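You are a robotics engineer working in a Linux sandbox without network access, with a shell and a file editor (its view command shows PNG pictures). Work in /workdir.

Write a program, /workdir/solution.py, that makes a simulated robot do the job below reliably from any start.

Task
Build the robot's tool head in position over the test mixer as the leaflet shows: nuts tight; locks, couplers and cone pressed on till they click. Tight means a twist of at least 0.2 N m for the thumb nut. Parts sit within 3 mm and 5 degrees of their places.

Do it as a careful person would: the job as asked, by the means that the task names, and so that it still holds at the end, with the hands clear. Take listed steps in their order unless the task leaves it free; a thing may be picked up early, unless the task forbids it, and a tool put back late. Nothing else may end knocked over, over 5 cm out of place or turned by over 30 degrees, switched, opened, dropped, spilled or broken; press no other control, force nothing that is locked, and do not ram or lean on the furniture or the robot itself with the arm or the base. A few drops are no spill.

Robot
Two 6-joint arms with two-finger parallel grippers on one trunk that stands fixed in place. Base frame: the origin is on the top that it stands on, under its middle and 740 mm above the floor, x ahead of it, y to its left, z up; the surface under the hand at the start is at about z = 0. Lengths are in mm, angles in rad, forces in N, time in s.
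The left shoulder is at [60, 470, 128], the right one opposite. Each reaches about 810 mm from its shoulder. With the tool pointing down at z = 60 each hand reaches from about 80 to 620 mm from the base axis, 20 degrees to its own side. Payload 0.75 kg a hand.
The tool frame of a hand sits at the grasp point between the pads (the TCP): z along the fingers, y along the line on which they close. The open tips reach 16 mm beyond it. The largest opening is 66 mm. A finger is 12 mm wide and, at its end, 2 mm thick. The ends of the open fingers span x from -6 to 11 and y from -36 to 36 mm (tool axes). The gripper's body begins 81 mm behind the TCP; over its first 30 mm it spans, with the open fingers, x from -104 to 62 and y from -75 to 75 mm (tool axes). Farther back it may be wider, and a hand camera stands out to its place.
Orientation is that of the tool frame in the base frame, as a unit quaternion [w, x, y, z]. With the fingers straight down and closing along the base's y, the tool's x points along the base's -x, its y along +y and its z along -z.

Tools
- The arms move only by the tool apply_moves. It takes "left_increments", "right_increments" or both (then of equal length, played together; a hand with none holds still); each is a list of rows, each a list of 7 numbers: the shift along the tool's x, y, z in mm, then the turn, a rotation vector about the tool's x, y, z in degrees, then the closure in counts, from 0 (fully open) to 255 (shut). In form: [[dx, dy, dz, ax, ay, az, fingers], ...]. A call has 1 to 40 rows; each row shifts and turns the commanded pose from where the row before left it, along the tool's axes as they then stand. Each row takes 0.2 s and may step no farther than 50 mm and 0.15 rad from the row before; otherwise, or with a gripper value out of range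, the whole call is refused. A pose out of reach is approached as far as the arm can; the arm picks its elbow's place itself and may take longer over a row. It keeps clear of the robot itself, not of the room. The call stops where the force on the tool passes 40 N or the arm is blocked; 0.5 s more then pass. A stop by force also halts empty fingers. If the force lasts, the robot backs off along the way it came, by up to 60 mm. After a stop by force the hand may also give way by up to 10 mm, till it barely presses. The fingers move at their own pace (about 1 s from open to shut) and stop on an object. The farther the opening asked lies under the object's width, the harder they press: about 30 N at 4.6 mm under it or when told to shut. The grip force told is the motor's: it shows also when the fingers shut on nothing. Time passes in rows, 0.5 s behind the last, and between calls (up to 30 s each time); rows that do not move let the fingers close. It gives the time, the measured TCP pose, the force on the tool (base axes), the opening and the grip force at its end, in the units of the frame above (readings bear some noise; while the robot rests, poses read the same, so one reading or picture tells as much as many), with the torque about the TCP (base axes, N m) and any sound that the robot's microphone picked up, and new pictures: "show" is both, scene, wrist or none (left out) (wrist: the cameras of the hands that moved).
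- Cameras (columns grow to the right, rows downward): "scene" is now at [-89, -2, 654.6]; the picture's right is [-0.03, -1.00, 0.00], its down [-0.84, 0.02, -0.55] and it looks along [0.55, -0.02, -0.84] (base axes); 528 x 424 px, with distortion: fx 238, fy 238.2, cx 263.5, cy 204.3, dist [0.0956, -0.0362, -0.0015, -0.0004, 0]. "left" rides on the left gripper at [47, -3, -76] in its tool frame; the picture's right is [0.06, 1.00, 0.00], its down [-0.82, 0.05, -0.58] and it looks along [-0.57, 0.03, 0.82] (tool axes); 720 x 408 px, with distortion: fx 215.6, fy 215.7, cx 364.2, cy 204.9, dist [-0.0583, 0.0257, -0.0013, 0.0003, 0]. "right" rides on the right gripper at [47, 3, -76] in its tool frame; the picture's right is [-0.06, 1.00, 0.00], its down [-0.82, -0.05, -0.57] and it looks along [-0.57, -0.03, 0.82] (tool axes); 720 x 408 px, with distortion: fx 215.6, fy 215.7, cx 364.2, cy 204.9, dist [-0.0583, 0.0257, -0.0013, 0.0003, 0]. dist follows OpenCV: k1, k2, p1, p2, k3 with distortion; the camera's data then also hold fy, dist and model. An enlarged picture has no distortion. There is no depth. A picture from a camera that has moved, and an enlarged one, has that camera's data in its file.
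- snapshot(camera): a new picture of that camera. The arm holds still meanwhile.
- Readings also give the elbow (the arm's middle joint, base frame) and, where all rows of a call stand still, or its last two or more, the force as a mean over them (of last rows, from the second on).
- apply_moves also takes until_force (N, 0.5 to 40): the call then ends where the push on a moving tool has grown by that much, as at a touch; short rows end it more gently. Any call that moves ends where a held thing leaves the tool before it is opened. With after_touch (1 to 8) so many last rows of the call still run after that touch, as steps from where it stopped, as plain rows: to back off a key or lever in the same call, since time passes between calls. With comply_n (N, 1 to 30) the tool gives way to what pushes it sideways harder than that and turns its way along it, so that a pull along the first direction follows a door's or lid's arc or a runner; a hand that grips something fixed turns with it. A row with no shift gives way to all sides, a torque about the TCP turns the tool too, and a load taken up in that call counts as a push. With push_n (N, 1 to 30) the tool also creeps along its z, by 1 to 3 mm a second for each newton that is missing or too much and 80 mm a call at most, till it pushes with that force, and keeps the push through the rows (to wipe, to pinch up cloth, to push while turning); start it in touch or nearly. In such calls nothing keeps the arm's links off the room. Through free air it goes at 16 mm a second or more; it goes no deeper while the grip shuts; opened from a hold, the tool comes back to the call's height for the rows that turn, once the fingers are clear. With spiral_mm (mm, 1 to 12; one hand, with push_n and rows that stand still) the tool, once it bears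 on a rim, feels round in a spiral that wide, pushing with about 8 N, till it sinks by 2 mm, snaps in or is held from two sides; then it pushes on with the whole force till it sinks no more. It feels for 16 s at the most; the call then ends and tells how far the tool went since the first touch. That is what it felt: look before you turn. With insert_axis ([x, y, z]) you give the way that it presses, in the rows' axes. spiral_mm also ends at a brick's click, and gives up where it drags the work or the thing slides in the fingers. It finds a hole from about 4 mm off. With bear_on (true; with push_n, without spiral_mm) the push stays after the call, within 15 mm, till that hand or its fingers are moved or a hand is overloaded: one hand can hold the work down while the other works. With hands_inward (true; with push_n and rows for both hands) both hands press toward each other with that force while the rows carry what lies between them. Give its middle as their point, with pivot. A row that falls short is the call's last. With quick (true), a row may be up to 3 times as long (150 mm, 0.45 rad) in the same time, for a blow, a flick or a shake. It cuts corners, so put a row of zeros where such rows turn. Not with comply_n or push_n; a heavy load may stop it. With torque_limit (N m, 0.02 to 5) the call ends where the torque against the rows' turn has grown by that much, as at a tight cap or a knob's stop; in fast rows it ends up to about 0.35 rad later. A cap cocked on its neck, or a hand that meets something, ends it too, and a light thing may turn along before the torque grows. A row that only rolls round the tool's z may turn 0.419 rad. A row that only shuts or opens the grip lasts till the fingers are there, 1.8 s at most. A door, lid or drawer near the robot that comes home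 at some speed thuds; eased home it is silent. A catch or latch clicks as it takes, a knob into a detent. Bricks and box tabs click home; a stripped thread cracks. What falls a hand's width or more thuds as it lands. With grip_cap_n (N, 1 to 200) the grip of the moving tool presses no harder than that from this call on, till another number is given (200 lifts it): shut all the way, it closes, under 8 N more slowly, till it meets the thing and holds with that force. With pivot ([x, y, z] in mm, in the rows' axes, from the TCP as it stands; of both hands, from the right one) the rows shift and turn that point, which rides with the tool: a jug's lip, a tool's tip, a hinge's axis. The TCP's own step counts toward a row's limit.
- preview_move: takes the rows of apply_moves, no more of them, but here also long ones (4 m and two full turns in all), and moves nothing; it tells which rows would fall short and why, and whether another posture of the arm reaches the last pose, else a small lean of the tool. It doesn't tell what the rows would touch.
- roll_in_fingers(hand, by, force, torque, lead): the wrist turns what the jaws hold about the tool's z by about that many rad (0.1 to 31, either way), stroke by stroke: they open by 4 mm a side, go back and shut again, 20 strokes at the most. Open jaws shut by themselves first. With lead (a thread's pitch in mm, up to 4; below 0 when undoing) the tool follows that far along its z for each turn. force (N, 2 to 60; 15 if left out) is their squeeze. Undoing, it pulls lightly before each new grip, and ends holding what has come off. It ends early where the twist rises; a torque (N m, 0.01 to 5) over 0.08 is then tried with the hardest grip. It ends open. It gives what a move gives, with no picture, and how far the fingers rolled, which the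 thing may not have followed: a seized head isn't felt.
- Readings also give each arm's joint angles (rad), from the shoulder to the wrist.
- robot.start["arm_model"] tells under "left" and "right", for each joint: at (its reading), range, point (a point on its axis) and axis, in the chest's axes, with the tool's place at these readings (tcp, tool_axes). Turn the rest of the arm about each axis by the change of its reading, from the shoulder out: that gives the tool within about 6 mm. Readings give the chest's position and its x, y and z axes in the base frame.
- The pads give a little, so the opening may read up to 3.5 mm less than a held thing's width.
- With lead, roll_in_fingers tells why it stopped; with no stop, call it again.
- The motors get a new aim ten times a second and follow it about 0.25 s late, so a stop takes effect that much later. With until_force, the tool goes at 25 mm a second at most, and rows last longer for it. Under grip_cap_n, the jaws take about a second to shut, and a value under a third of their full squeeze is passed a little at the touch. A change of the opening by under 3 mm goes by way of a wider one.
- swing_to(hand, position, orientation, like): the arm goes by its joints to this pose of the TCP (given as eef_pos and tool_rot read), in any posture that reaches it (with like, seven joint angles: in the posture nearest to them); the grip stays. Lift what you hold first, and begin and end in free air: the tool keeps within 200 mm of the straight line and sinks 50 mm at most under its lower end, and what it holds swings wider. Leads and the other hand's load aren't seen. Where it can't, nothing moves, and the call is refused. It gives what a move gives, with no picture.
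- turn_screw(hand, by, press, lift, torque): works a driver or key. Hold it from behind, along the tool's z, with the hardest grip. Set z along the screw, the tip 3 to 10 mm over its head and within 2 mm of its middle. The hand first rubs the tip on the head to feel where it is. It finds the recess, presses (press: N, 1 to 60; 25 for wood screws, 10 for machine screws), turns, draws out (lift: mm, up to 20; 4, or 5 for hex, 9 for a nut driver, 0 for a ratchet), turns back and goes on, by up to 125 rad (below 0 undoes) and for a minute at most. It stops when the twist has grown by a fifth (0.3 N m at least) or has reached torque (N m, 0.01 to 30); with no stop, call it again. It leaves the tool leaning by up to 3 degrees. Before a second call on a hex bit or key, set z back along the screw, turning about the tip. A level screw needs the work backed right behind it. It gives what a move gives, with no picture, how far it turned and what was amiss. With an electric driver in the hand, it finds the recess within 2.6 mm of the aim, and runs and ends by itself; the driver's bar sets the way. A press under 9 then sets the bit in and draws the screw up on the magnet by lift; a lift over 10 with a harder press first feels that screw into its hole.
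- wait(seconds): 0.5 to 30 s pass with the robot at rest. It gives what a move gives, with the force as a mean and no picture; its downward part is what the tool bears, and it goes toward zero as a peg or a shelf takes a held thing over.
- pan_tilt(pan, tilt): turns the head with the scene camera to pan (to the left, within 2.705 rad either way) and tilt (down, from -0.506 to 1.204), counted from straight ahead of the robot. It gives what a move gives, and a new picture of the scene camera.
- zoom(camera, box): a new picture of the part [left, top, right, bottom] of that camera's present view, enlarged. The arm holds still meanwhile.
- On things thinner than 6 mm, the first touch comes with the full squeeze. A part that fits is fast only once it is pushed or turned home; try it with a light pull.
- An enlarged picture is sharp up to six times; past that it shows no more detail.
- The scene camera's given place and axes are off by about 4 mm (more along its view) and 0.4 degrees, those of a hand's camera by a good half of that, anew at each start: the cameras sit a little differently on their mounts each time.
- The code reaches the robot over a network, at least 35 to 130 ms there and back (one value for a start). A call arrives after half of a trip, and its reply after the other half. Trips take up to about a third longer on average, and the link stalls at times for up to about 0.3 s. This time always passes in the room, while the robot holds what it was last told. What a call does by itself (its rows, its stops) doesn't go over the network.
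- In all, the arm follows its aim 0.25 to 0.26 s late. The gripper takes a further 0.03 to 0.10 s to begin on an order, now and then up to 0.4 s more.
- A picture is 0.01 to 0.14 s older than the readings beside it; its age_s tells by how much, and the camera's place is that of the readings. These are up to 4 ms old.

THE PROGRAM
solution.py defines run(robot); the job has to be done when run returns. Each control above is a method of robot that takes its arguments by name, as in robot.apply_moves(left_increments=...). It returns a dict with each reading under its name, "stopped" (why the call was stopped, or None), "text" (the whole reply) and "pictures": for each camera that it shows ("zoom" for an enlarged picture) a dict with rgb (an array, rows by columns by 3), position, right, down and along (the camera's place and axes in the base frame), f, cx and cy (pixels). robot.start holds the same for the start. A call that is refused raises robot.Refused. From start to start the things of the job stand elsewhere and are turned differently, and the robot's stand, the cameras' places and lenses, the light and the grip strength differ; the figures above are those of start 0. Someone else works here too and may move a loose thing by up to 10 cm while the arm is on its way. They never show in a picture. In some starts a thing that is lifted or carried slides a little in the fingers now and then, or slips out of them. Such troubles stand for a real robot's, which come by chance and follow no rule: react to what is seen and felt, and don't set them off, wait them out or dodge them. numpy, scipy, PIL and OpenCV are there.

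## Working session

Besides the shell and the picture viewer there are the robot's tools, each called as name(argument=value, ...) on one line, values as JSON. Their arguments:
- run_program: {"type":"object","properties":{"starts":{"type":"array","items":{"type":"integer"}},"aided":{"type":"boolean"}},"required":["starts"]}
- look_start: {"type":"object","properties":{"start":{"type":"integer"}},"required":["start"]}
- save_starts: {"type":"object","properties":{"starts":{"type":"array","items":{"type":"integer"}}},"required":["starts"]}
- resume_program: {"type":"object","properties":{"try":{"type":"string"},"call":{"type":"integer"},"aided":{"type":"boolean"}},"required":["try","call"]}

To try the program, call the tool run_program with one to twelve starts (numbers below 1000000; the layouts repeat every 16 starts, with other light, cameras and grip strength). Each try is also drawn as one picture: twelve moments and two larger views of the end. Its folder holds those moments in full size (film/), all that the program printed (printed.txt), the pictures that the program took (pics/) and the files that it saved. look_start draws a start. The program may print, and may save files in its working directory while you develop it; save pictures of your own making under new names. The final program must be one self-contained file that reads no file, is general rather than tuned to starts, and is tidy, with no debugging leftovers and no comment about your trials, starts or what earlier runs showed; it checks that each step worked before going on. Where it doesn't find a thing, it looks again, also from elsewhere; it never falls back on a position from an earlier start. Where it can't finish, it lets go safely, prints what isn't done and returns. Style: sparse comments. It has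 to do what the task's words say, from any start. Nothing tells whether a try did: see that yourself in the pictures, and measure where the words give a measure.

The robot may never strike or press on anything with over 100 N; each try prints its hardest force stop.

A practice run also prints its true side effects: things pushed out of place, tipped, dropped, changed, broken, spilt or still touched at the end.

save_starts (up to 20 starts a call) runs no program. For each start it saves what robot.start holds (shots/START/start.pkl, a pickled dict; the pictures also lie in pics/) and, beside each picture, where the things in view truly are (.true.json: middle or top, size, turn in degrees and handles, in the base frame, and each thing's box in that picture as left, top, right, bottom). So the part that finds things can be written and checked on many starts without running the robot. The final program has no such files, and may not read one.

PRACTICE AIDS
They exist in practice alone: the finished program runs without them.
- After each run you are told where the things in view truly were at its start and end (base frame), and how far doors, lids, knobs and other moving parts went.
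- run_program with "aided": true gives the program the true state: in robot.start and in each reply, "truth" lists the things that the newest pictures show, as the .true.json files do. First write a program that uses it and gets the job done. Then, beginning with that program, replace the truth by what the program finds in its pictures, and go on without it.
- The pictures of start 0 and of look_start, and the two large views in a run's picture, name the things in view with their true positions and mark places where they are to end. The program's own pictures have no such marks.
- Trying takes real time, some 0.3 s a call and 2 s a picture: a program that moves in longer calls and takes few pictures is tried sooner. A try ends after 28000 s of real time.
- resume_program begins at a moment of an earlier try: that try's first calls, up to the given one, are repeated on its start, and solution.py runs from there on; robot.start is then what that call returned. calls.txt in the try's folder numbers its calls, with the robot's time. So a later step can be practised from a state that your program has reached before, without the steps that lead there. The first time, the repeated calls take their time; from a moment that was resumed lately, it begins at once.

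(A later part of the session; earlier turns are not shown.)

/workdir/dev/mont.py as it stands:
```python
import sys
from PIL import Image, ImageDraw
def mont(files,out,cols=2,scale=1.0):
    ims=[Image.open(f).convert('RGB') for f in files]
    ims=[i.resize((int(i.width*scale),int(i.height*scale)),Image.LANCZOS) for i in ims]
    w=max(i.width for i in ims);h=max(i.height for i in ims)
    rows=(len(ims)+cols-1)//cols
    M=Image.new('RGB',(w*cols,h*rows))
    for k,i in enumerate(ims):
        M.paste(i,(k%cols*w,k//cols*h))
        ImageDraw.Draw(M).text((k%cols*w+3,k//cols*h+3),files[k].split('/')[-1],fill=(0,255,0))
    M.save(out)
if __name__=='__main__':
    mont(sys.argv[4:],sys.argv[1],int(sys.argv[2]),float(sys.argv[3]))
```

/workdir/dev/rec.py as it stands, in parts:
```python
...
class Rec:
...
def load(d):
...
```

View /workdir/dev/m.png

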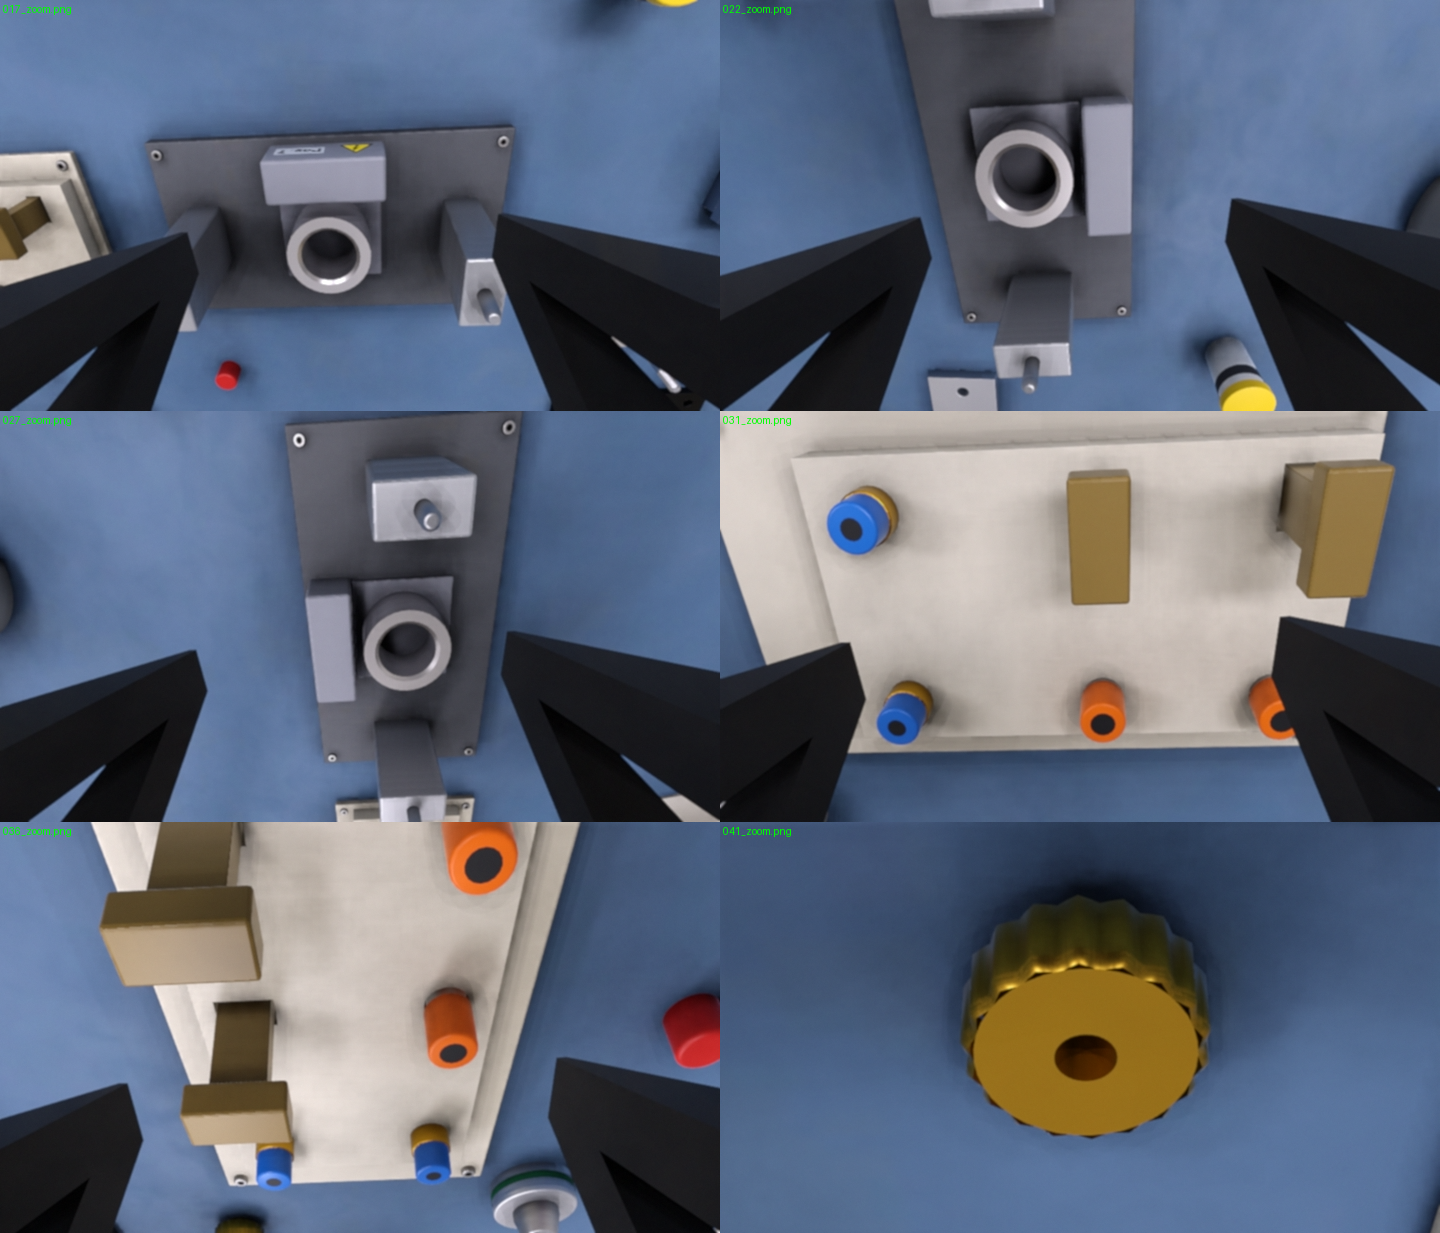

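View /workdir/dev/m2.png

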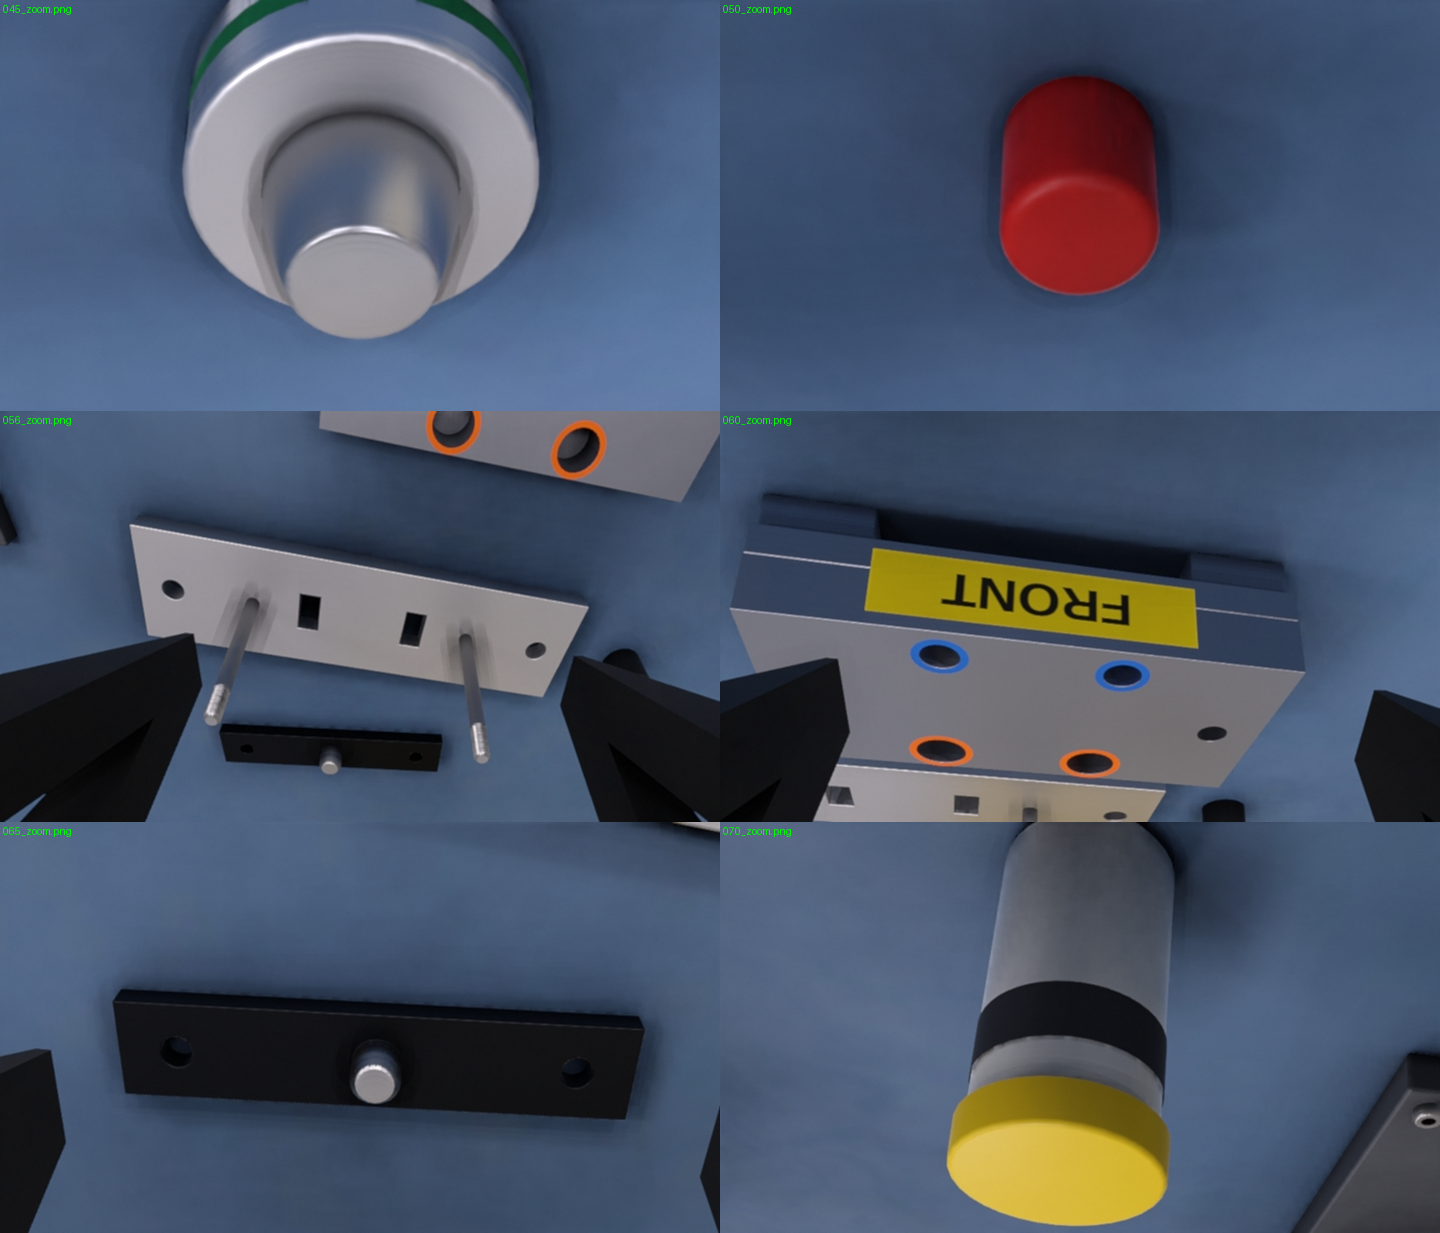

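```bash
cd /workdir; P=runs/003_start0/pics; python3 dev/mont.py dev/m.png 2 1.3 $P/005_zoom.png $P/006_zoom.png $P/007_zoom.png $P/008_zoom.png; P=runs/007_start0/pics; python3 dev/mont.py dev/m2.png 3 1 $P/003_scene.png $P/004_zoom.png $P/005_zoom.png $P/006_zoom.png $P/007_zoom.png $P/008_zoom.png; ls runs/00[45]_start0/pics | head -60
```

```text
runs/004_start0/pics:
000_left.json
000_left.png
000_right.json
000_right.png
000_scene.json
000_scene.png
002_right.json
002_right.png
003_zoom.json
003_zoom.png
004_zoom.json
004_zoom.png
005_zoom.json
005_zoom.png
006_zoom.json
006_zoom.png
007_zoom.json
007_zoom.png
008_zoom.json
008_zoom.png
009_zoom.json
009_zoom.png
010_zoom.json
010_zoom.png
011_zoom.json
011_zoom.png
012_zoom.json
012_zoom.png
013_zoom.json
013_zoom.png
014_zoom.json
014_zoom.png

runs/005_start0/pics:
000_left.json
000_left.png
000_right.json
000_right.png
000_scene.json
000_scene.png
002_right.json
002_right.png
003_zoom.json
003_zoom.png
004_zoom.json
004_zoom.png
005_zoom.json
005_zoom.png
006_zoom.json
006_zoom.png
007_zoom.json
007_zoom.png
008_zoom.json
008_zoom.png
009_zoom.json
009_zoom.png
010_zoom.json
010_zoom.png
011_zoom.json
```

View /workdir/dev/m.png

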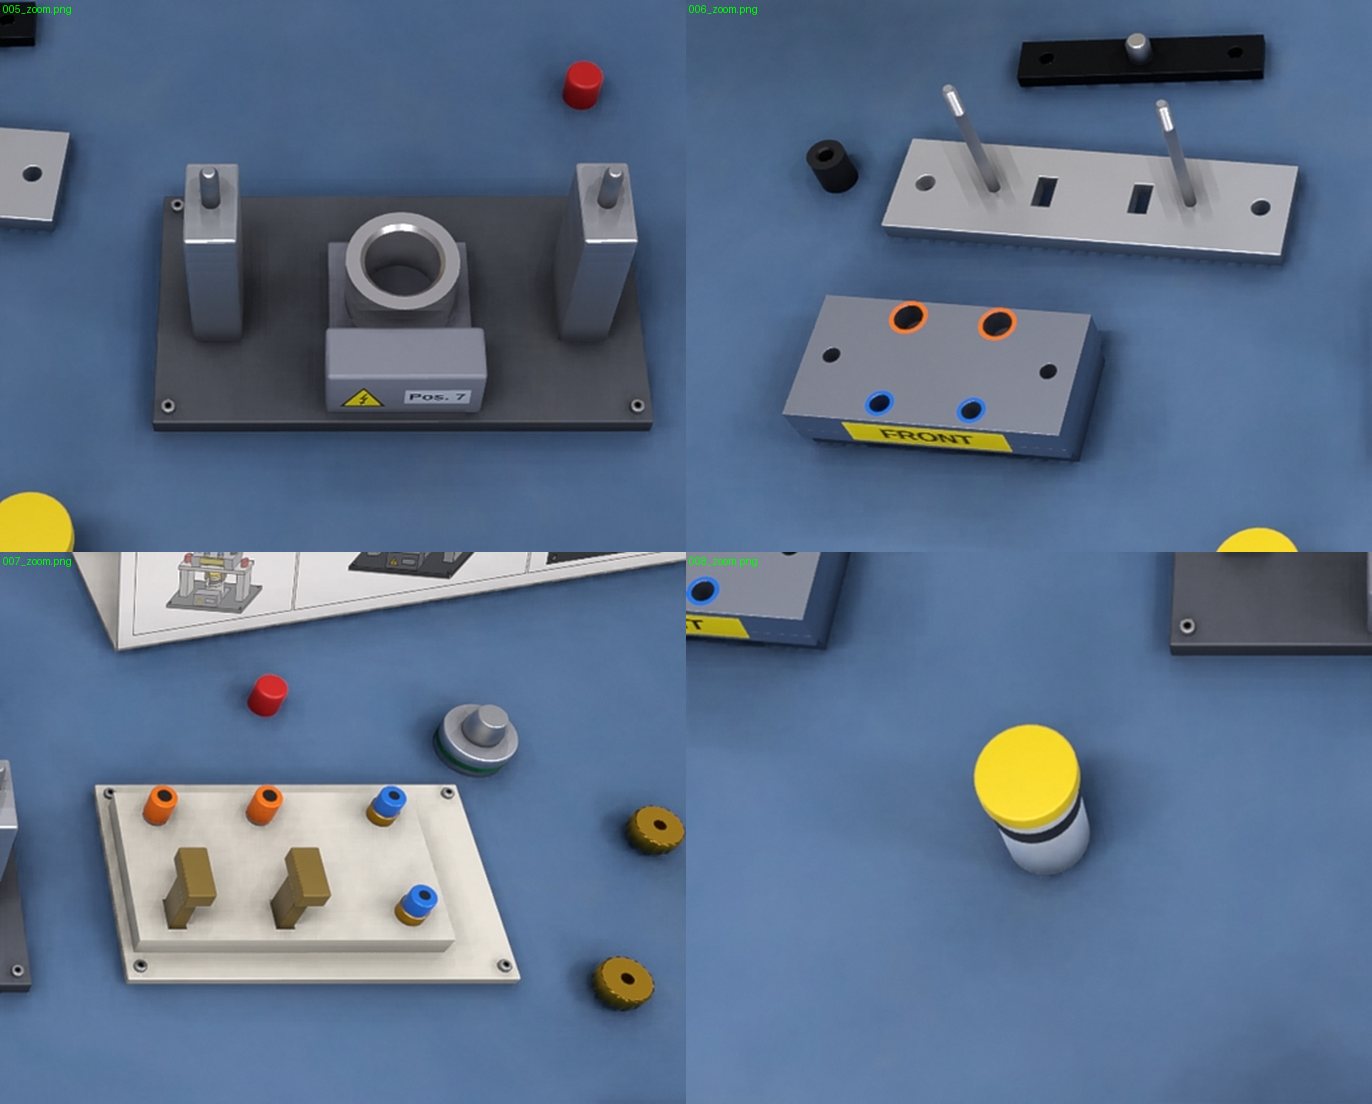

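View /workdir/dev/m2.png

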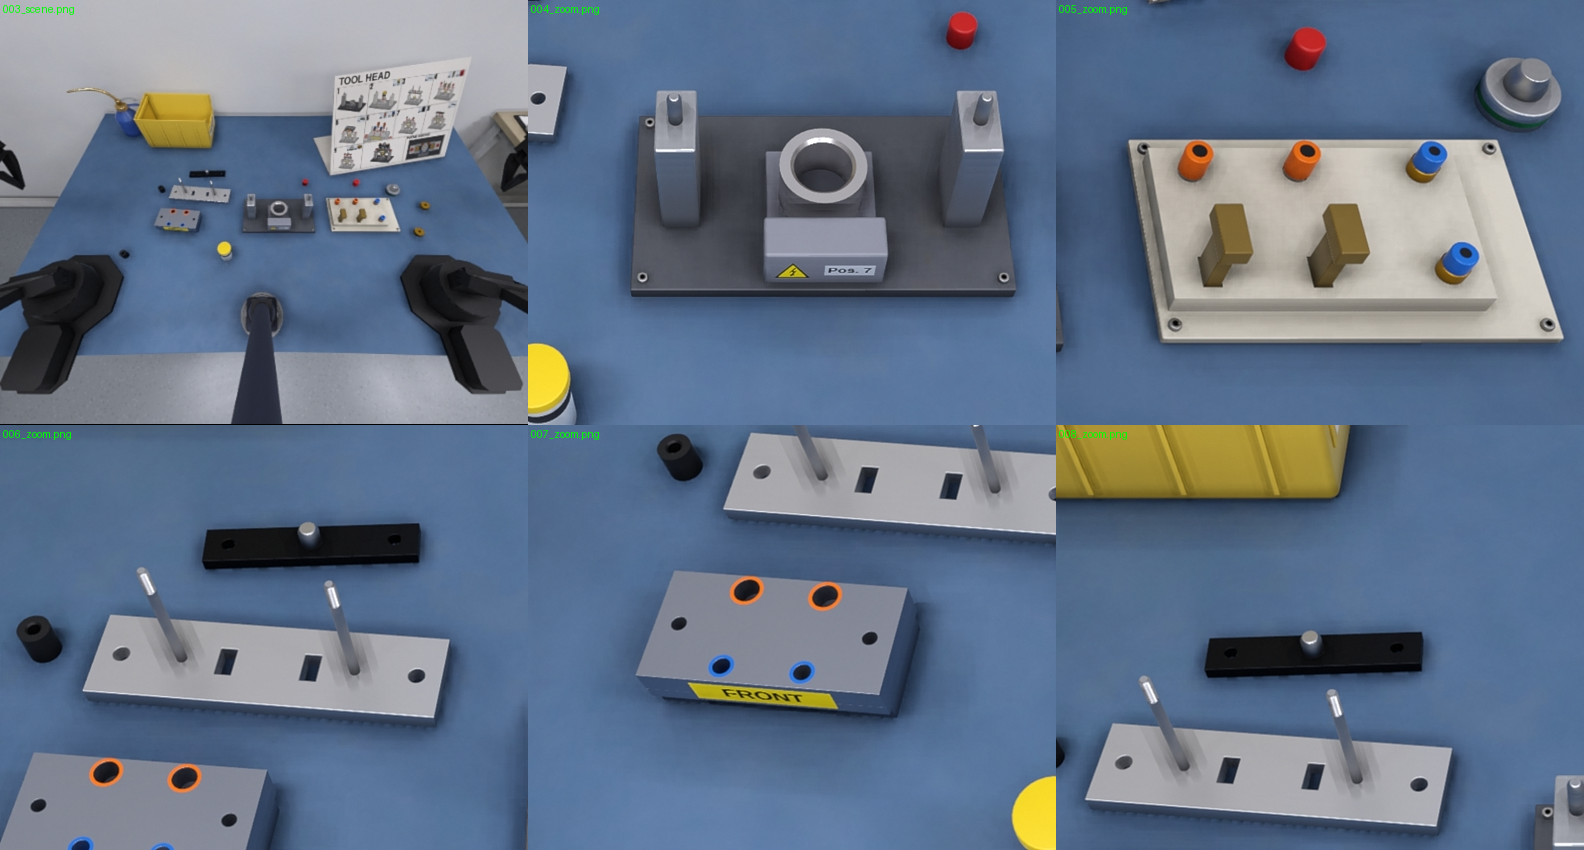

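```bash
cd /workdir; P=runs/005_start0/pics; ls $P/*zoom.png | wc -l; python3 dev/mont.py dev/m.png 3 0.75 $P/*zoom.png
```

```text
15
```

View /workdir/dev/m.png

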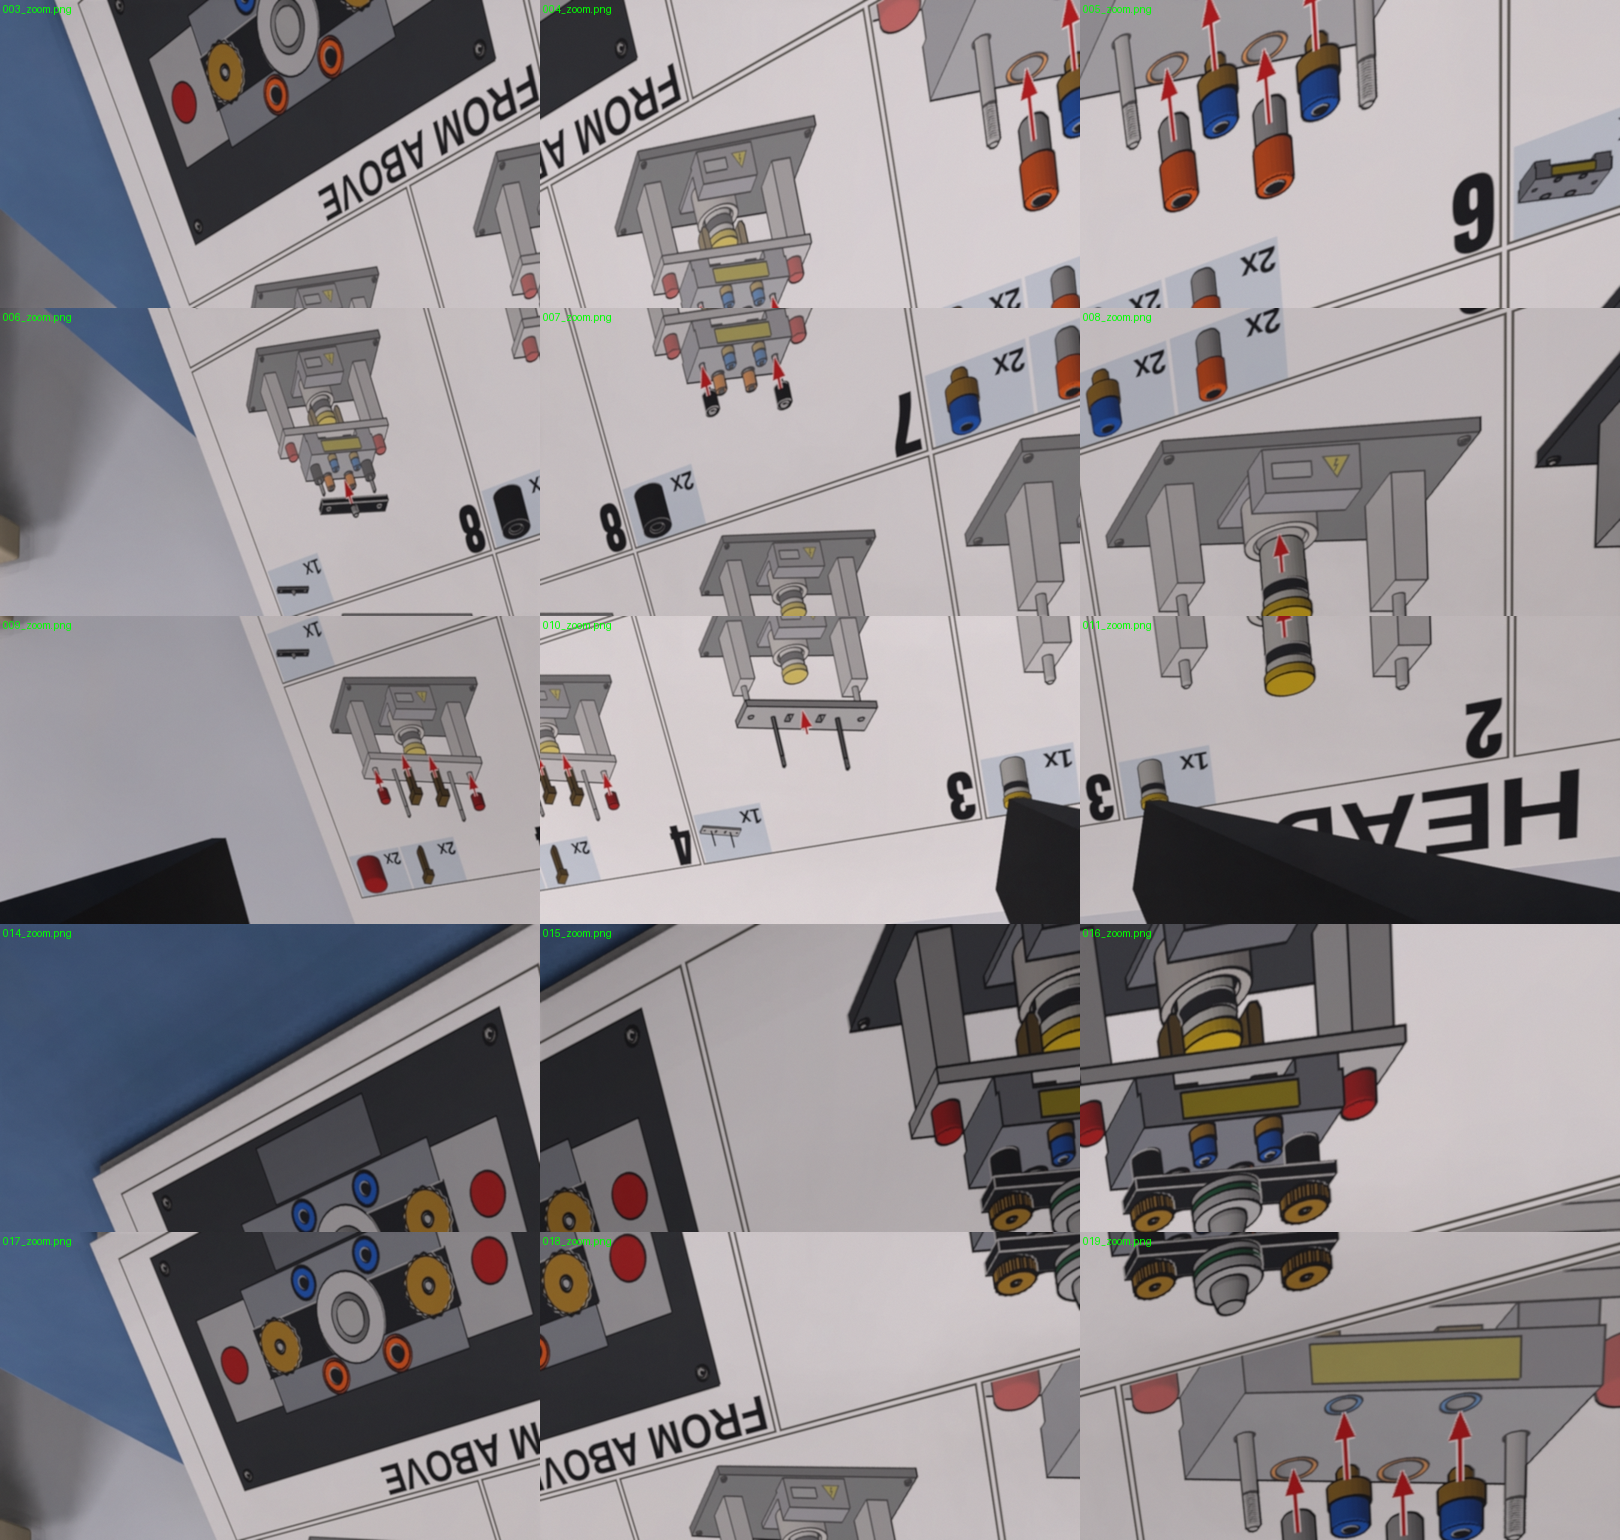

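```bash
cd /workdir; grep -n "swing\|pan_tilt" runs/007_start0/solution.py | head; python3 - <<'E'
import json,glob
for s in range(16):
    d={}
    for f in glob.glob(f'shots/{s}/pics/*.true.json'):
        J=json.load(open(f))
        if s==0 and 'scene' in f: print(str(J)[:600])
E
cat > solution.py <<'E'
import numpy as np, sys
sys.path.insert(0,'/workdir/dev')
from rec import Rec
def run(robot):
    robot=Rec(robot)
    for h,s in (('left',1),('right',-1)):
        robot.swing_to(hand=h,position=[270,s*560,290],orientation=[0,0,1,0])
    robot.pan_tilt(pan=0,tilt=1.0)
    for u in (20,176,332):
        robot.zoom(camera='scene',box=[u,150,u+176,291])
E
```

```text
20:    robot.swing_to(hand='right',position=[200,-500,280],orientation=Rq(DOWN))
21:    robot.swing_to(hand='left',position=[200,500,280],orientation=Rq(DOWN))
22:    r=robot.pan_tilt(pan=0,tilt=1.0); c=r['pictures']['scene']
31:        robot.swing_to(hand=hand,position=list(p),orientation=Rq(R))
42:    robot.swing_to(hand='right',position=[200,-500,280],orientation=Rq(DOWN))
{'time_s': 0.0, 'things': [{'name': 'setting vial', 'centre': [157.0, 101.0, 31.0], 'size': [35.0, 35.0, 62.0], 'yaw': -98.0, 'tilt': 0, 'foot_top_z': [0.0, 62.0], 'box': [214, 246, 229, 266]}, {'name': 'carrier plate', 'centre': [370.0, 206.0, 43.0], 'size': [192.0, 52.0, 86.0], 'yaw': -95.0, 'tilt': 0, 'foot_top_z': [0.0, 86.0], 'box': [164, 182, 226, 207]}, {'name': 'gripper finger', 'centre': [265.0, -235.0, 35.0], 'size': [14.0, 28.0, 57.0], 'yaw': -90.0, 'tilt': 0, 'foot_top_z': [6.0, 63.0], 'box': [333, 209, 342, 224]}, {'name': 'gripper finger', 'centre': [265.0, -290.0, 35.0], 'size':
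```

run_program(starts=[0,1,2,3,4,5,6,7])

```text
start 0: the program ran to its end; ended at 6 s after 6 calls; force stops 0; side effects: none; picture: runs/011_start0/film.png
truly, at the start (base frame, mm): setting vial middle [157.0, 101.0, 31.0], turned -98.0 degrees; carrier plate middle [370.0, 206.0, 43.0], turned -95.0 degrees; gripper finger middle [265.0, -235.0, 35.0], turned -90.0 degrees; gripper finger middle [265.0, -290.0, 35.0], turned -90.0 degrees; gripper body middle [264.0, 251.0, 17.0], turned -95.0 degrees; finger sensor middle [325.0, -235.0, 23.0], turned -90.0 degrees; spacer sleeve middle [162.0, 383.0, 10.0], turned -127.0 degrees; finger sensor middle [325.0, -290.0, 23.0], turned -90.0 degrees; spacer sleeve middle [387.0, 334.0, 10.0], turned -66.0 degrees; flange bar middle [459.0, 194.0, 10.0], turned -88.0 degrees; air coupler middle [265.0, -355.0, 26.0], turned -90.0 degrees; thumb nut middle [231.0, -458.0, 7.0], turned -99.0 degrees; dock lock middle [417.0, -146.0, 9.0], turned -73.0 degrees; air coupler middle [325.0, -355.0, 26.0], turned -90.0 degrees; thumb nut middle [323.0, -507.0, 7.0], turned -100.0 degrees; dock lock middle [415.0, -317.0, 9.0], turned -114.0 degrees
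truly, at the end (base frame, mm): setting vial middle [157.0, 101.0, 31.0], turned -98.0 degrees; carrier plate middle [370.0, 206.0, 43.0], turned -95.0 degrees; gripper finger middle [265.0, -235.0, 35.0], turned -90.0 degrees; gripper finger middle [265.0, -290.0, 35.0], turned -90.0 degrees; gripper body middle [264.0, 251.0, 17.0], turned -95.0 degrees; finger sensor middle [325.0, -235.0, 23.0], turned -90.0 degrees; spacer sleeve middle [162.0, 383.0, 10.0], turned -127.0 degrees; finger sensor middle [325.0, -290.0, 23.0], turned -90.0 degrees; spacer sleeve middle [387.0, 334.0, 10.0], turned -66.0 degrees; flange bar middle [459.0, 194.0, 10.0], turned -88.0 degrees; air coupler middle [265.0, -355.0, 26.0], turned -90.0 degrees; thumb nut middle [231.0, -458.0, 7.0], turned -99.0 degrees; dock lock middle [417.0, -146.0, 9.0], turned -73.0 degrees; air coupler middle [325.0, -355.0, 26.0], turned -90.0 degrees; thumb nut middle [323.0, -507.0, 7.0], turned -100.0 degrees; dock lock middle [415.0, -317.0, 9.0], turned -114.0 degrees

start 1: the program ran to its end; ended at 6 s after 6 calls; force stops 0; side effects: none; picture: runs/011_start1/film.png
truly, at the start (base frame, mm): setting vial middle [181.0, 67.0, 31.0], turned -97.0 degrees; carrier plate middle [355.0, 135.0, 43.0], turned -92.0 degrees; gripper finger middle [265.0, -285.0, 35.0], turned -90.0 degrees; gripper finger middle [265.0, -340.0, 35.0], turned -90.0 degrees; gripper body middle [159.0, 186.0, 17.0], turned -82.0 degrees; finger sensor middle [325.0, -285.0, 23.0], turned -90.0 degrees; spacer sleeve middle [243.0, 325.0, 10.0], turned -66.0 degrees; finger sensor middle [325.0, -340.0, 23.0], turned -90.0 degrees; spacer sleeve middle [428.0, 238.0, 10.0], turned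 -54.0 degrees; flange bar middle [455.0, 41.0, 10.0], turned -92.0 degrees; air coupler middle [265.0, -405.0, 26.0], turned -90.0 degrees; thumb nut middle [177.0, -397.0, 7.0], turned -119.0 degrees; dock lock middle [410.0, -296.0, 9.0], turned -89.0 degrees; air coupler middle [325.0, -405.0, 26.0], turned -90.0 degrees; thumb nut middle [218.0, -533.0, 7.0], turned -87.0 degrees; dock lock middle [425.0, -217.0, 9.0], turned -100.0 degrees
truly, at the end (base frame, mm): setting vial middle [181.0, 67.0, 31.0], turned -97.0 degrees; carrier plate middle [355.0, 135.0, 43.0], turned -92.0 degrees; gripper finger middle [265.0, -285.0, 35.0], turned -90.0 degrees; gripper finger middle [265.0, -340.0, 35.0], turned -90.0 degrees; gripper body middle [159.0, 186.0, 17.0], turned -82.0 degrees; finger sensor middle [325.0, -285.0, 23.0], turned -90.0 degrees; spacer sleeve middle [243.0, 325.0, 10.0], turned -66.0 degrees; finger sensor middle [325.0, -340.0, 23.0], turned -90.0 degrees; spacer sleeve middle [428.0, 238.0, 10.0], turned -54.0 degrees; flange bar middle [455.0, 41.0, 10.0], turned -92.0 degrees; air coupler middle [265.0, -405.0, 26.0], turned -90.0 degrees; thumb nut middle [177.0, -397.0, 7.0], turned -119.0 degrees; dock lock middle [410.0, -296.0, 9.0], turned -89.0 degrees; air coupler middle [325.0, -405.0, 26.0], turned -90.0 degrees; thumb nut middle [218.0, -533.0, 7.0], turned -87.0 degrees; dock lock middle [425.0, -217.0, 9.0], turned -100.0 degrees

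start 2: the program ran to its end; ended at 6 s after 6 calls; force stops 0; side effects: none; picture: runs/011_start2/film.png
truly, at the start (base frame, mm): setting vial middle [237.0, 107.0, 31.0], turned -95.0 degrees; carrier plate middle [348.0, 143.0, 43.0], turned -79.0 degrees; gripper finger middle [265.0, -285.0, 35.0], turned -90.0 degrees; gripper finger middle [265.0, -340.0, 35.0], turned -90.0 degrees; gripper body middle [147.0, 141.0, 17.0], turned -78.0 degrees; finger sensor middle [325.0, -285.0, 23.0], turned -90.0 degrees; spacer sleeve middle [385.0, 292.0, 10.0], turned -79.0 degrees; finger sensor middle [325.0, -340.0, 23.0], turned -90.0 degrees; spacer sleeve middle [202.0, 302.0, 10.0], turned -60.0 degrees; flange bar middle [491.0, 106.0, 10.0], turned -53.0 degrees; air coupler middle [265.0, -405.0, 26.0], turned -90.0 degrees; thumb nut middle [272.0, -529.0, 7.0], turned -113.0 degrees; dock lock middle [453.0, -266.0, 9.0], turned -98.0 degrees; air coupler middle [325.0, -405.0, 26.0], turned -90.0 degrees; thumb nut middle [370.0, -549.0, 7.0], turned -57.0 degrees; dock lock middle [377.0, -384.0, 9.0], turned -115.0 degrees
truly, at the end (base frame, mm): setting vial middle [237.0, 107.0, 31.0], turned -95.0 degrees; carrier plate middle [348.0, 143.0, 43.0], turned -79.0 degrees; gripper finger middle [265.0, -285.0, 35.0], turned -90.0 degrees; gripper finger middle [265.0, -340.0, 35.0], turned -90.0 degrees; gripper body middle [147.0, 141.0, 17.0], turned -78.0 degrees; finger sensor middle [325.0, -285.0, 23.0], turned -90.0 degrees; spacer sleeve middle [385.0, 292.0, 10.0], turned -79.0 degrees; finger sensor middle [325.0, -340.0, 23.0], turned -90.0 degrees; spacer sleeve middle [202.0, 302.0, 10.0], turned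 -60.0 degrees; flange bar middle [491.0, 106.0, 10.0], turned -53.0 degrees; air coupler middle [265.0, -405.0, 26.0], turned -90.0 degrees; thumb nut middle [272.0, -529.0, 7.0], turned -113.0 degrees; dock lock middle [453.0, -266.0, 9.0], turned -98.0 degrees; air coupler middle [325.0, -405.0, 26.0], turned -90.0 degrees; thumb nut middle [370.0, -549.0, 7.0], turned -57.0 degrees; dock lock middle [377.0, -384.0, 9.0], turned -115.0 degrees

start 3: the program ran to its end; ended at 6 s after 6 calls; force stops 0; side effects: none; picture: runs/011_start3/film.png
truly, at the start (base frame, mm): setting vial middle [240.0, 61.0, 31.0], turned -91.0 degrees; carrier plate middle [325.0, 120.0, 43.0], turned -81.0 degrees; gripper finger middle [265.0, -285.0, 35.0], turned -90.0 degrees; gripper finger middle [265.0, -340.0, 35.0], turned -90.0 degrees; gripper body middle [141.0, 107.0, 17.0], turned -77.0 degrees; finger sensor middle [325.0, -285.0, 23.0], turned -90.0 degrees; spacer sleeve middle [225.0, 192.0, 10.0], turned -98.0 degrees; finger sensor middle [325.0, -340.0, 23.0], turned -90.0 degrees; spacer sleeve middle [242.0, 273.0, 10.0], turned -121.0 degrees; flange bar middle [497.0, 56.0, 10.0], turned -128.0 degrees; air coupler middle [265.0, -405.0, 26.0], turned -90.0 degrees; thumb nut middle [171.0, -398.0, 7.0], turned -116.0 degrees; dock lock middle [436.0, -196.0, 9.0], turned -55.0 degrees; air coupler middle [325.0, -405.0, 26.0], turned -90.0 degrees; thumb nut middle [205.0, -453.0, 7.0], turned -57.0 degrees; dock lock middle [438.0, -295.0, 9.0], turned -73.0 degrees
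truly, at the end (base frame, mm): setting vial middle [240.0, 61.0, 31.0], turned -91.0 degrees; carrier plate middle [325.0, 120.0, 43.0], turned -81.0 degrees; gripper finger middle [265.0, -285.0, 35.0], turned -90.0 degrees; gripper finger middle [265.0, -340.0, 35.0], turned -90.0 degrees; gripper body middle [141.0, 107.0, 17.0], turned -77.0 degrees; finger sensor middle [325.0, -285.0, 23.0], turned -90.0 degrees; spacer sleeve middle [225.0, 192.0, 10.0], turned -98.0 degrees; finger sensor middle [325.0, -340.0, 23.0], turned -90.0 degrees; spacer sleeve middle [242.0, 273.0, 10.0], turned -121.0 degrees; flange bar middle [497.0, 56.0, 10.0], turned -128.0 degrees; air coupler middle [265.0, -405.0, 26.0], turned -90.0 degrees; thumb nut middle [171.0, -398.0, 7.0], turned -116.0 degrees; dock lock middle [436.0, -196.0, 9.0], turned -55.0 degrees; air coupler middle [325.0, -405.0, 26.0], turned -90.0 degrees; thumb nut middle [205.0, -453.0, 7.0], turned -57.0 degrees; dock lock middle [438.0, -295.0, 9.0], turned -73.0 degrees

start 4: the program ran to its end; ended at 6 s after 6 calls; force stops 0; side effects: none; picture: runs/011_start4/film.png
truly, at the start (base frame, mm): setting vial middle [321.0, 17.0, 31.0], turned -113.0 degrees; carrier plate middle [304.0, 197.0, 43.0], turned -94.0 degrees; gripper finger middle [215.0, -235.0, 35.0], turned -90.0 degrees; gripper finger middle [215.0, -290.0, 35.0], turned -90.0 degrees; gripper body middle [117.0, 188.0, 17.0], turned -107.0 degrees; finger sensor middle [275.0, -235.0, 23.0], turned -90.0 degrees; spacer sleeve middle [177.0, 315.0, 10.0], turned -100.0 degrees; finger sensor middle [275.0, -290.0, 23.0], turned -90.0 degrees; spacer sleeve middle [226.0, 392.0, 10.0],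 turned -93.0 degrees; flange bar middle [411.0, 82.0, 10.0], turned -76.0 degrees; air coupler middle [215.0, -355.0, 26.0], turned -90.0 degrees; thumb nut middle [76.0, -334.0, 7.0], turned -58.0 degrees; dock lock middle [350.0, -121.0, 9.0], turned -110.0 degrees; air coupler middle [275.0, -355.0, 26.0], turned -90.0 degrees; thumb nut middle [262.0, -449.0, 7.0], turned -129.0 degrees; dock lock middle [327.0, -300.0, 9.0], turned -69.0 degrees
truly, at the end (base frame, mm): setting vial middle [321.0, 17.0, 31.0], turned -113.0 degrees; carrier plate middle [304.0, 197.0, 43.0], turned -94.0 degrees; gripper finger middle [215.0, -235.0, 35.0], turned -90.0 degrees; gripper finger middle [215.0, -290.0, 35.0], turned -90.0 degrees; gripper body middle [117.0, 188.0, 17.0], turned -107.0 degrees; finger sensor middle [275.0, -235.0, 23.0], turned -90.0 degrees; spacer sleeve middle [177.0, 315.0, 10.0], turned -100.0 degrees; finger sensor middle [275.0, -290.0, 23.0], turned -90.0 degrees; spacer sleeve middle [226.0, 392.0, 10.0], turned -93.0 degrees; flange bar middle [411.0, 82.0, 10.0], turned -76.0 degrees; air coupler middle [215.0, -355.0, 26.0], turned -90.0 degrees; thumb nut middle [76.0, -334.0, 7.0], turned -58.0 degrees; dock lock middle [350.0, -121.0, 9.0], turned -110.0 degrees; air coupler middle [275.0, -355.0, 26.0], turned -90.0 degrees; thumb nut middle [262.0, -449.0, 7.0], turned -129.0 degrees; dock lock middle [327.0, -300.0, 9.0], turned -69.0 degrees

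start 5: the program ran to its end; ended at 6 s after 6 calls; force stops 0; side effects: none; picture: runs/011_start5/film.png
truly, at the start (base frame, mm): setting vial middle [378.0, -53.0, 31.0], turned -74.0 degrees; carrier plate middle [341.0, 95.0, 43.0], turned -105.0 degrees; gripper finger middle [265.0, -335.0, 35.0], turned -90.0 degrees; gripper finger middle [265.0, -390.0, 35.0], turned -90.0 degrees; gripper body middle [209.0, 151.0, 17.0], turned -79.0 degrees; finger sensor middle [325.0, -335.0, 23.0], turned -90.0 degrees; spacer sleeve middle [365.0, 303.0, 10.0], turned -125.0 degrees; finger sensor middle [325.0, -390.0, 23.0], turned -90.0 degrees; spacer sleeve middle [449.0, 204.0, 10.0], turned -89.0 degrees; flange bar middle [505.0, 110.0, 10.0], turned -65.0 degrees; air coupler middle [265.0, -455.0, 26.0], turned -90.0 degrees; thumb nut middle [244.0, -542.0, 7.0], turned -82.0 degrees; dock lock middle [339.0, -269.0, 9.0], turned -116.0 degrees; air coupler middle [325.0, -455.0, 26.0], turned -90.0 degrees; thumb nut middle [398.0, -582.0, 7.0], turned -67.0 degrees; dock lock middle [381.0, -291.0, 9.0], turned -104.0 degrees
truly, at the end (base frame, mm): setting vial middle [378.0, -53.0, 31.0], turned -74.0 degrees; carrier plate middle [341.0, 95.0, 43.0], turned -105.0 degrees; gripper finger middle [265.0, -335.0, 35.0], turned -90.0 degrees; gripper finger middle [265.0, -390.0, 35.0], turned -90.0 degrees; gripper body middle [209.0, 151.0, 17.0], turned -79.0 degrees; finger sensor middle [325.0, -335.0, 23.0], turned -90.0 degrees; spacer sleeve middle [365.0, 303.0, 10.0], turned -125.0 degrees; finger sensor middle [325.0, -390.0, 23.0], turned -90.0 degrees; spacer sleeve middle [449.0, 204.0, 10.0],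 turned -89.0 degrees; flange bar middle [505.0, 110.0, 10.0], turned -65.0 degrees; air coupler middle [265.0, -455.0, 26.0], turned -90.0 degrees; thumb nut middle [244.0, -542.0, 7.0], turned -82.0 degrees; dock lock middle [339.0, -269.0, 9.0], turned -116.0 degrees; air coupler middle [325.0, -455.0, 26.0], turned -90.0 degrees; thumb nut middle [398.0, -582.0, 7.0], turned -67.0 degrees; dock lock middle [381.0, -291.0, 9.0], turned -104.0 degrees

start 6: the program ran to its end; ended at 6 s after 6 calls; force stops 0; side effects: none; picture: runs/011_start6/film.png
truly, at the start (base frame, mm): setting vial middle [241.0, 59.0, 31.0], turned -75.0 degrees; carrier plate middle [359.0, 162.0, 43.0], turned -93.0 degrees; gripper finger middle [265.0, -285.0, 35.0], turned -90.0 degrees; gripper finger middle [265.0, -340.0, 35.0], turned -90.0 degrees; gripper body middle [151.0, 192.0, 17.0], turned -105.0 degrees; finger sensor middle [325.0, -285.0, 23.0], turned -90.0 degrees; spacer sleeve middle [185.0, 311.0, 10.0], turned -58.0 degrees; finger sensor middle [325.0, -340.0, 23.0], turned -90.0 degrees; spacer sleeve middle [377.0, 345.0, 10.0], turned -80.0 degrees; flange bar middle [445.0, 196.0, 10.0], turned -107.0 degrees; air coupler middle [265.0, -405.0, 26.0], turned -90.0 degrees; thumb nut middle [271.0, -555.0, 7.0], turned -78.0 degrees; dock lock middle [382.0, -247.0, 9.0], turned -52.0 degrees; air coupler middle [325.0, -405.0, 26.0], turned -90.0 degrees; thumb nut middle [239.0, -473.0, 7.0], turned -113.0 degrees; dock lock middle [432.0, -353.0, 9.0], turned -108.0 degrees
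truly, at the end (base frame, mm): setting vial middle [241.0, 59.0, 31.0], turned -75.0 degrees; carrier plate middle [359.0, 162.0, 43.0], turned -93.0 degrees; gripper finger middle [265.0, -285.0, 35.0], turned -90.0 degrees; gripper finger middle [265.0, -340.0, 35.0], turned -90.0 degrees; gripper body middle [151.0, 192.0, 17.0], turned -105.0 degrees; finger sensor middle [325.0, -285.0, 23.0], turned -90.0 degrees; spacer sleeve middle [185.0, 311.0, 10.0], turned -58.0 degrees; finger sensor middle [325.0, -340.0, 23.0], turned -90.0 degrees; spacer sleeve middle [377.0, 345.0, 10.0], turned -80.0 degrees; flange bar middle [445.0, 196.0, 10.0], turned -107.0 degrees; air coupler middle [265.0, -405.0, 26.0], turned -90.0 degrees; thumb nut middle [271.0, -555.0, 7.0], turned -78.0 degrees; dock lock middle [382.0, -247.0, 9.0], turned -52.0 degrees; air coupler middle [325.0, -405.0, 26.0], turned -90.0 degrees; thumb nut middle [239.0, -473.0, 7.0], turned -113.0 degrees; dock lock middle [432.0, -353.0, 9.0], turned -108.0 degrees

start 7: the program ran to its end; ended at 4 s after 6 calls; force stops 0; side effects: none; picture: runs/011_start7/film.png
truly, at the start (base frame, mm): setting vial middle [291.0, 47.0, 31.0], turned -90.0 degrees; carrier plate middle [327.0, 185.0, 43.0], turned -94.0 degrees; gripper finger middle [265.0, -285.0, 35.0], turned -90.0 degrees; gripper finger middle [265.0, -340.0, 35.0], turned -90.0 degrees; gripper body middle [120.0, 49.0, 17.0], turned -109.0 degrees; finger sensor middle [325.0, -285.0, 23.0], turned -90.0 degrees; spacer sleeve middle [232.0, 251.0, 10.0], turned -112.0 degrees; finger sensor middle [325.0, -340.0, 23.0], turned -90.0 degrees; spacer sleeve middle [418.0, 309.0, 10.0],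 turned -74.0 degrees; flange bar middle [424.0, 20.0, 10.0], turned -87.0 degrees; air coupler middle [265.0, -405.0, 26.0], turned -90.0 degrees; thumb nut middle [215.0, -441.0, 7.0], turned -128.0 degrees; dock lock middle [402.0, -268.0, 9.0], turned -51.0 degrees; air coupler middle [325.0, -405.0, 26.0], turned -90.0 degrees; thumb nut middle [356.0, -555.0, 7.0], turned -93.0 degrees; dock lock middle [415.0, -343.0, 9.0], turned -62.0 degrees
truly, at the end (base frame, mm): setting vial middle [291.0, 47.0, 31.0], turned -90.0 degrees; carrier plate middle [327.0, 185.0, 43.0], turned -94.0 degrees; gripper finger middle [265.0, -285.0, 35.0], turned -90.0 degrees; gripper finger middle [265.0, -340.0, 35.0], turned -90.0 degrees; gripper body middle [120.0, 49.0, 17.0], turned -109.0 degrees; finger sensor middle [325.0, -285.0, 23.0], turned -90.0 degrees; spacer sleeve middle [232.0, 251.0, 10.0], turned -112.0 degrees; finger sensor middle [325.0, -340.0, 23.0], turned -90.0 degrees; spacer sleeve middle [418.0, 309.0, 10.0], turned -74.0 degrees; flange bar middle [424.0, 20.0, 10.0], turned -87.0 degrees; air coupler middle [265.0, -405.0, 26.0], turned -90.0 degrees; thumb nut middle [215.0, -441.0, 7.0], turned -128.0 degrees; dock lock middle [402.0, -268.0, 9.0], turned -51.0 degrees; air coupler middle [325.0, -405.0, 26.0], turned -90.0 degrees; thumb nut middle [356.0, -555.0, 7.0], turned -93.0 degrees; dock lock middle [415.0, -343.0, 9.0], turned -62.0 degrees
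```

```bash
cd /workdir; ls runs/011_start1/pics; F=""; for s in 2 4 5 7; do F="$F $(ls runs/011_start$s/pics/*zoom.png)"; done; python3 dev/mont.py dev/m.png 3 0.9 $F; F=""; for s in 0 1 2 3 4 5 6 7; do F="$F runs/011_start$s/pics/003_scene.png"; done;  python3 dev/mont.py dev/m2.png 4 0.85 $F
```

```text
000_left.json
000_left.png
000_right.json
000_right.png
000_scene.json
000_scene.png
003_scene.json
003_scene.png
004_zoom.json
004_zoom.png
005_zoom.json
005_zoom.png
006_zoom.json
006_zoom.png
```

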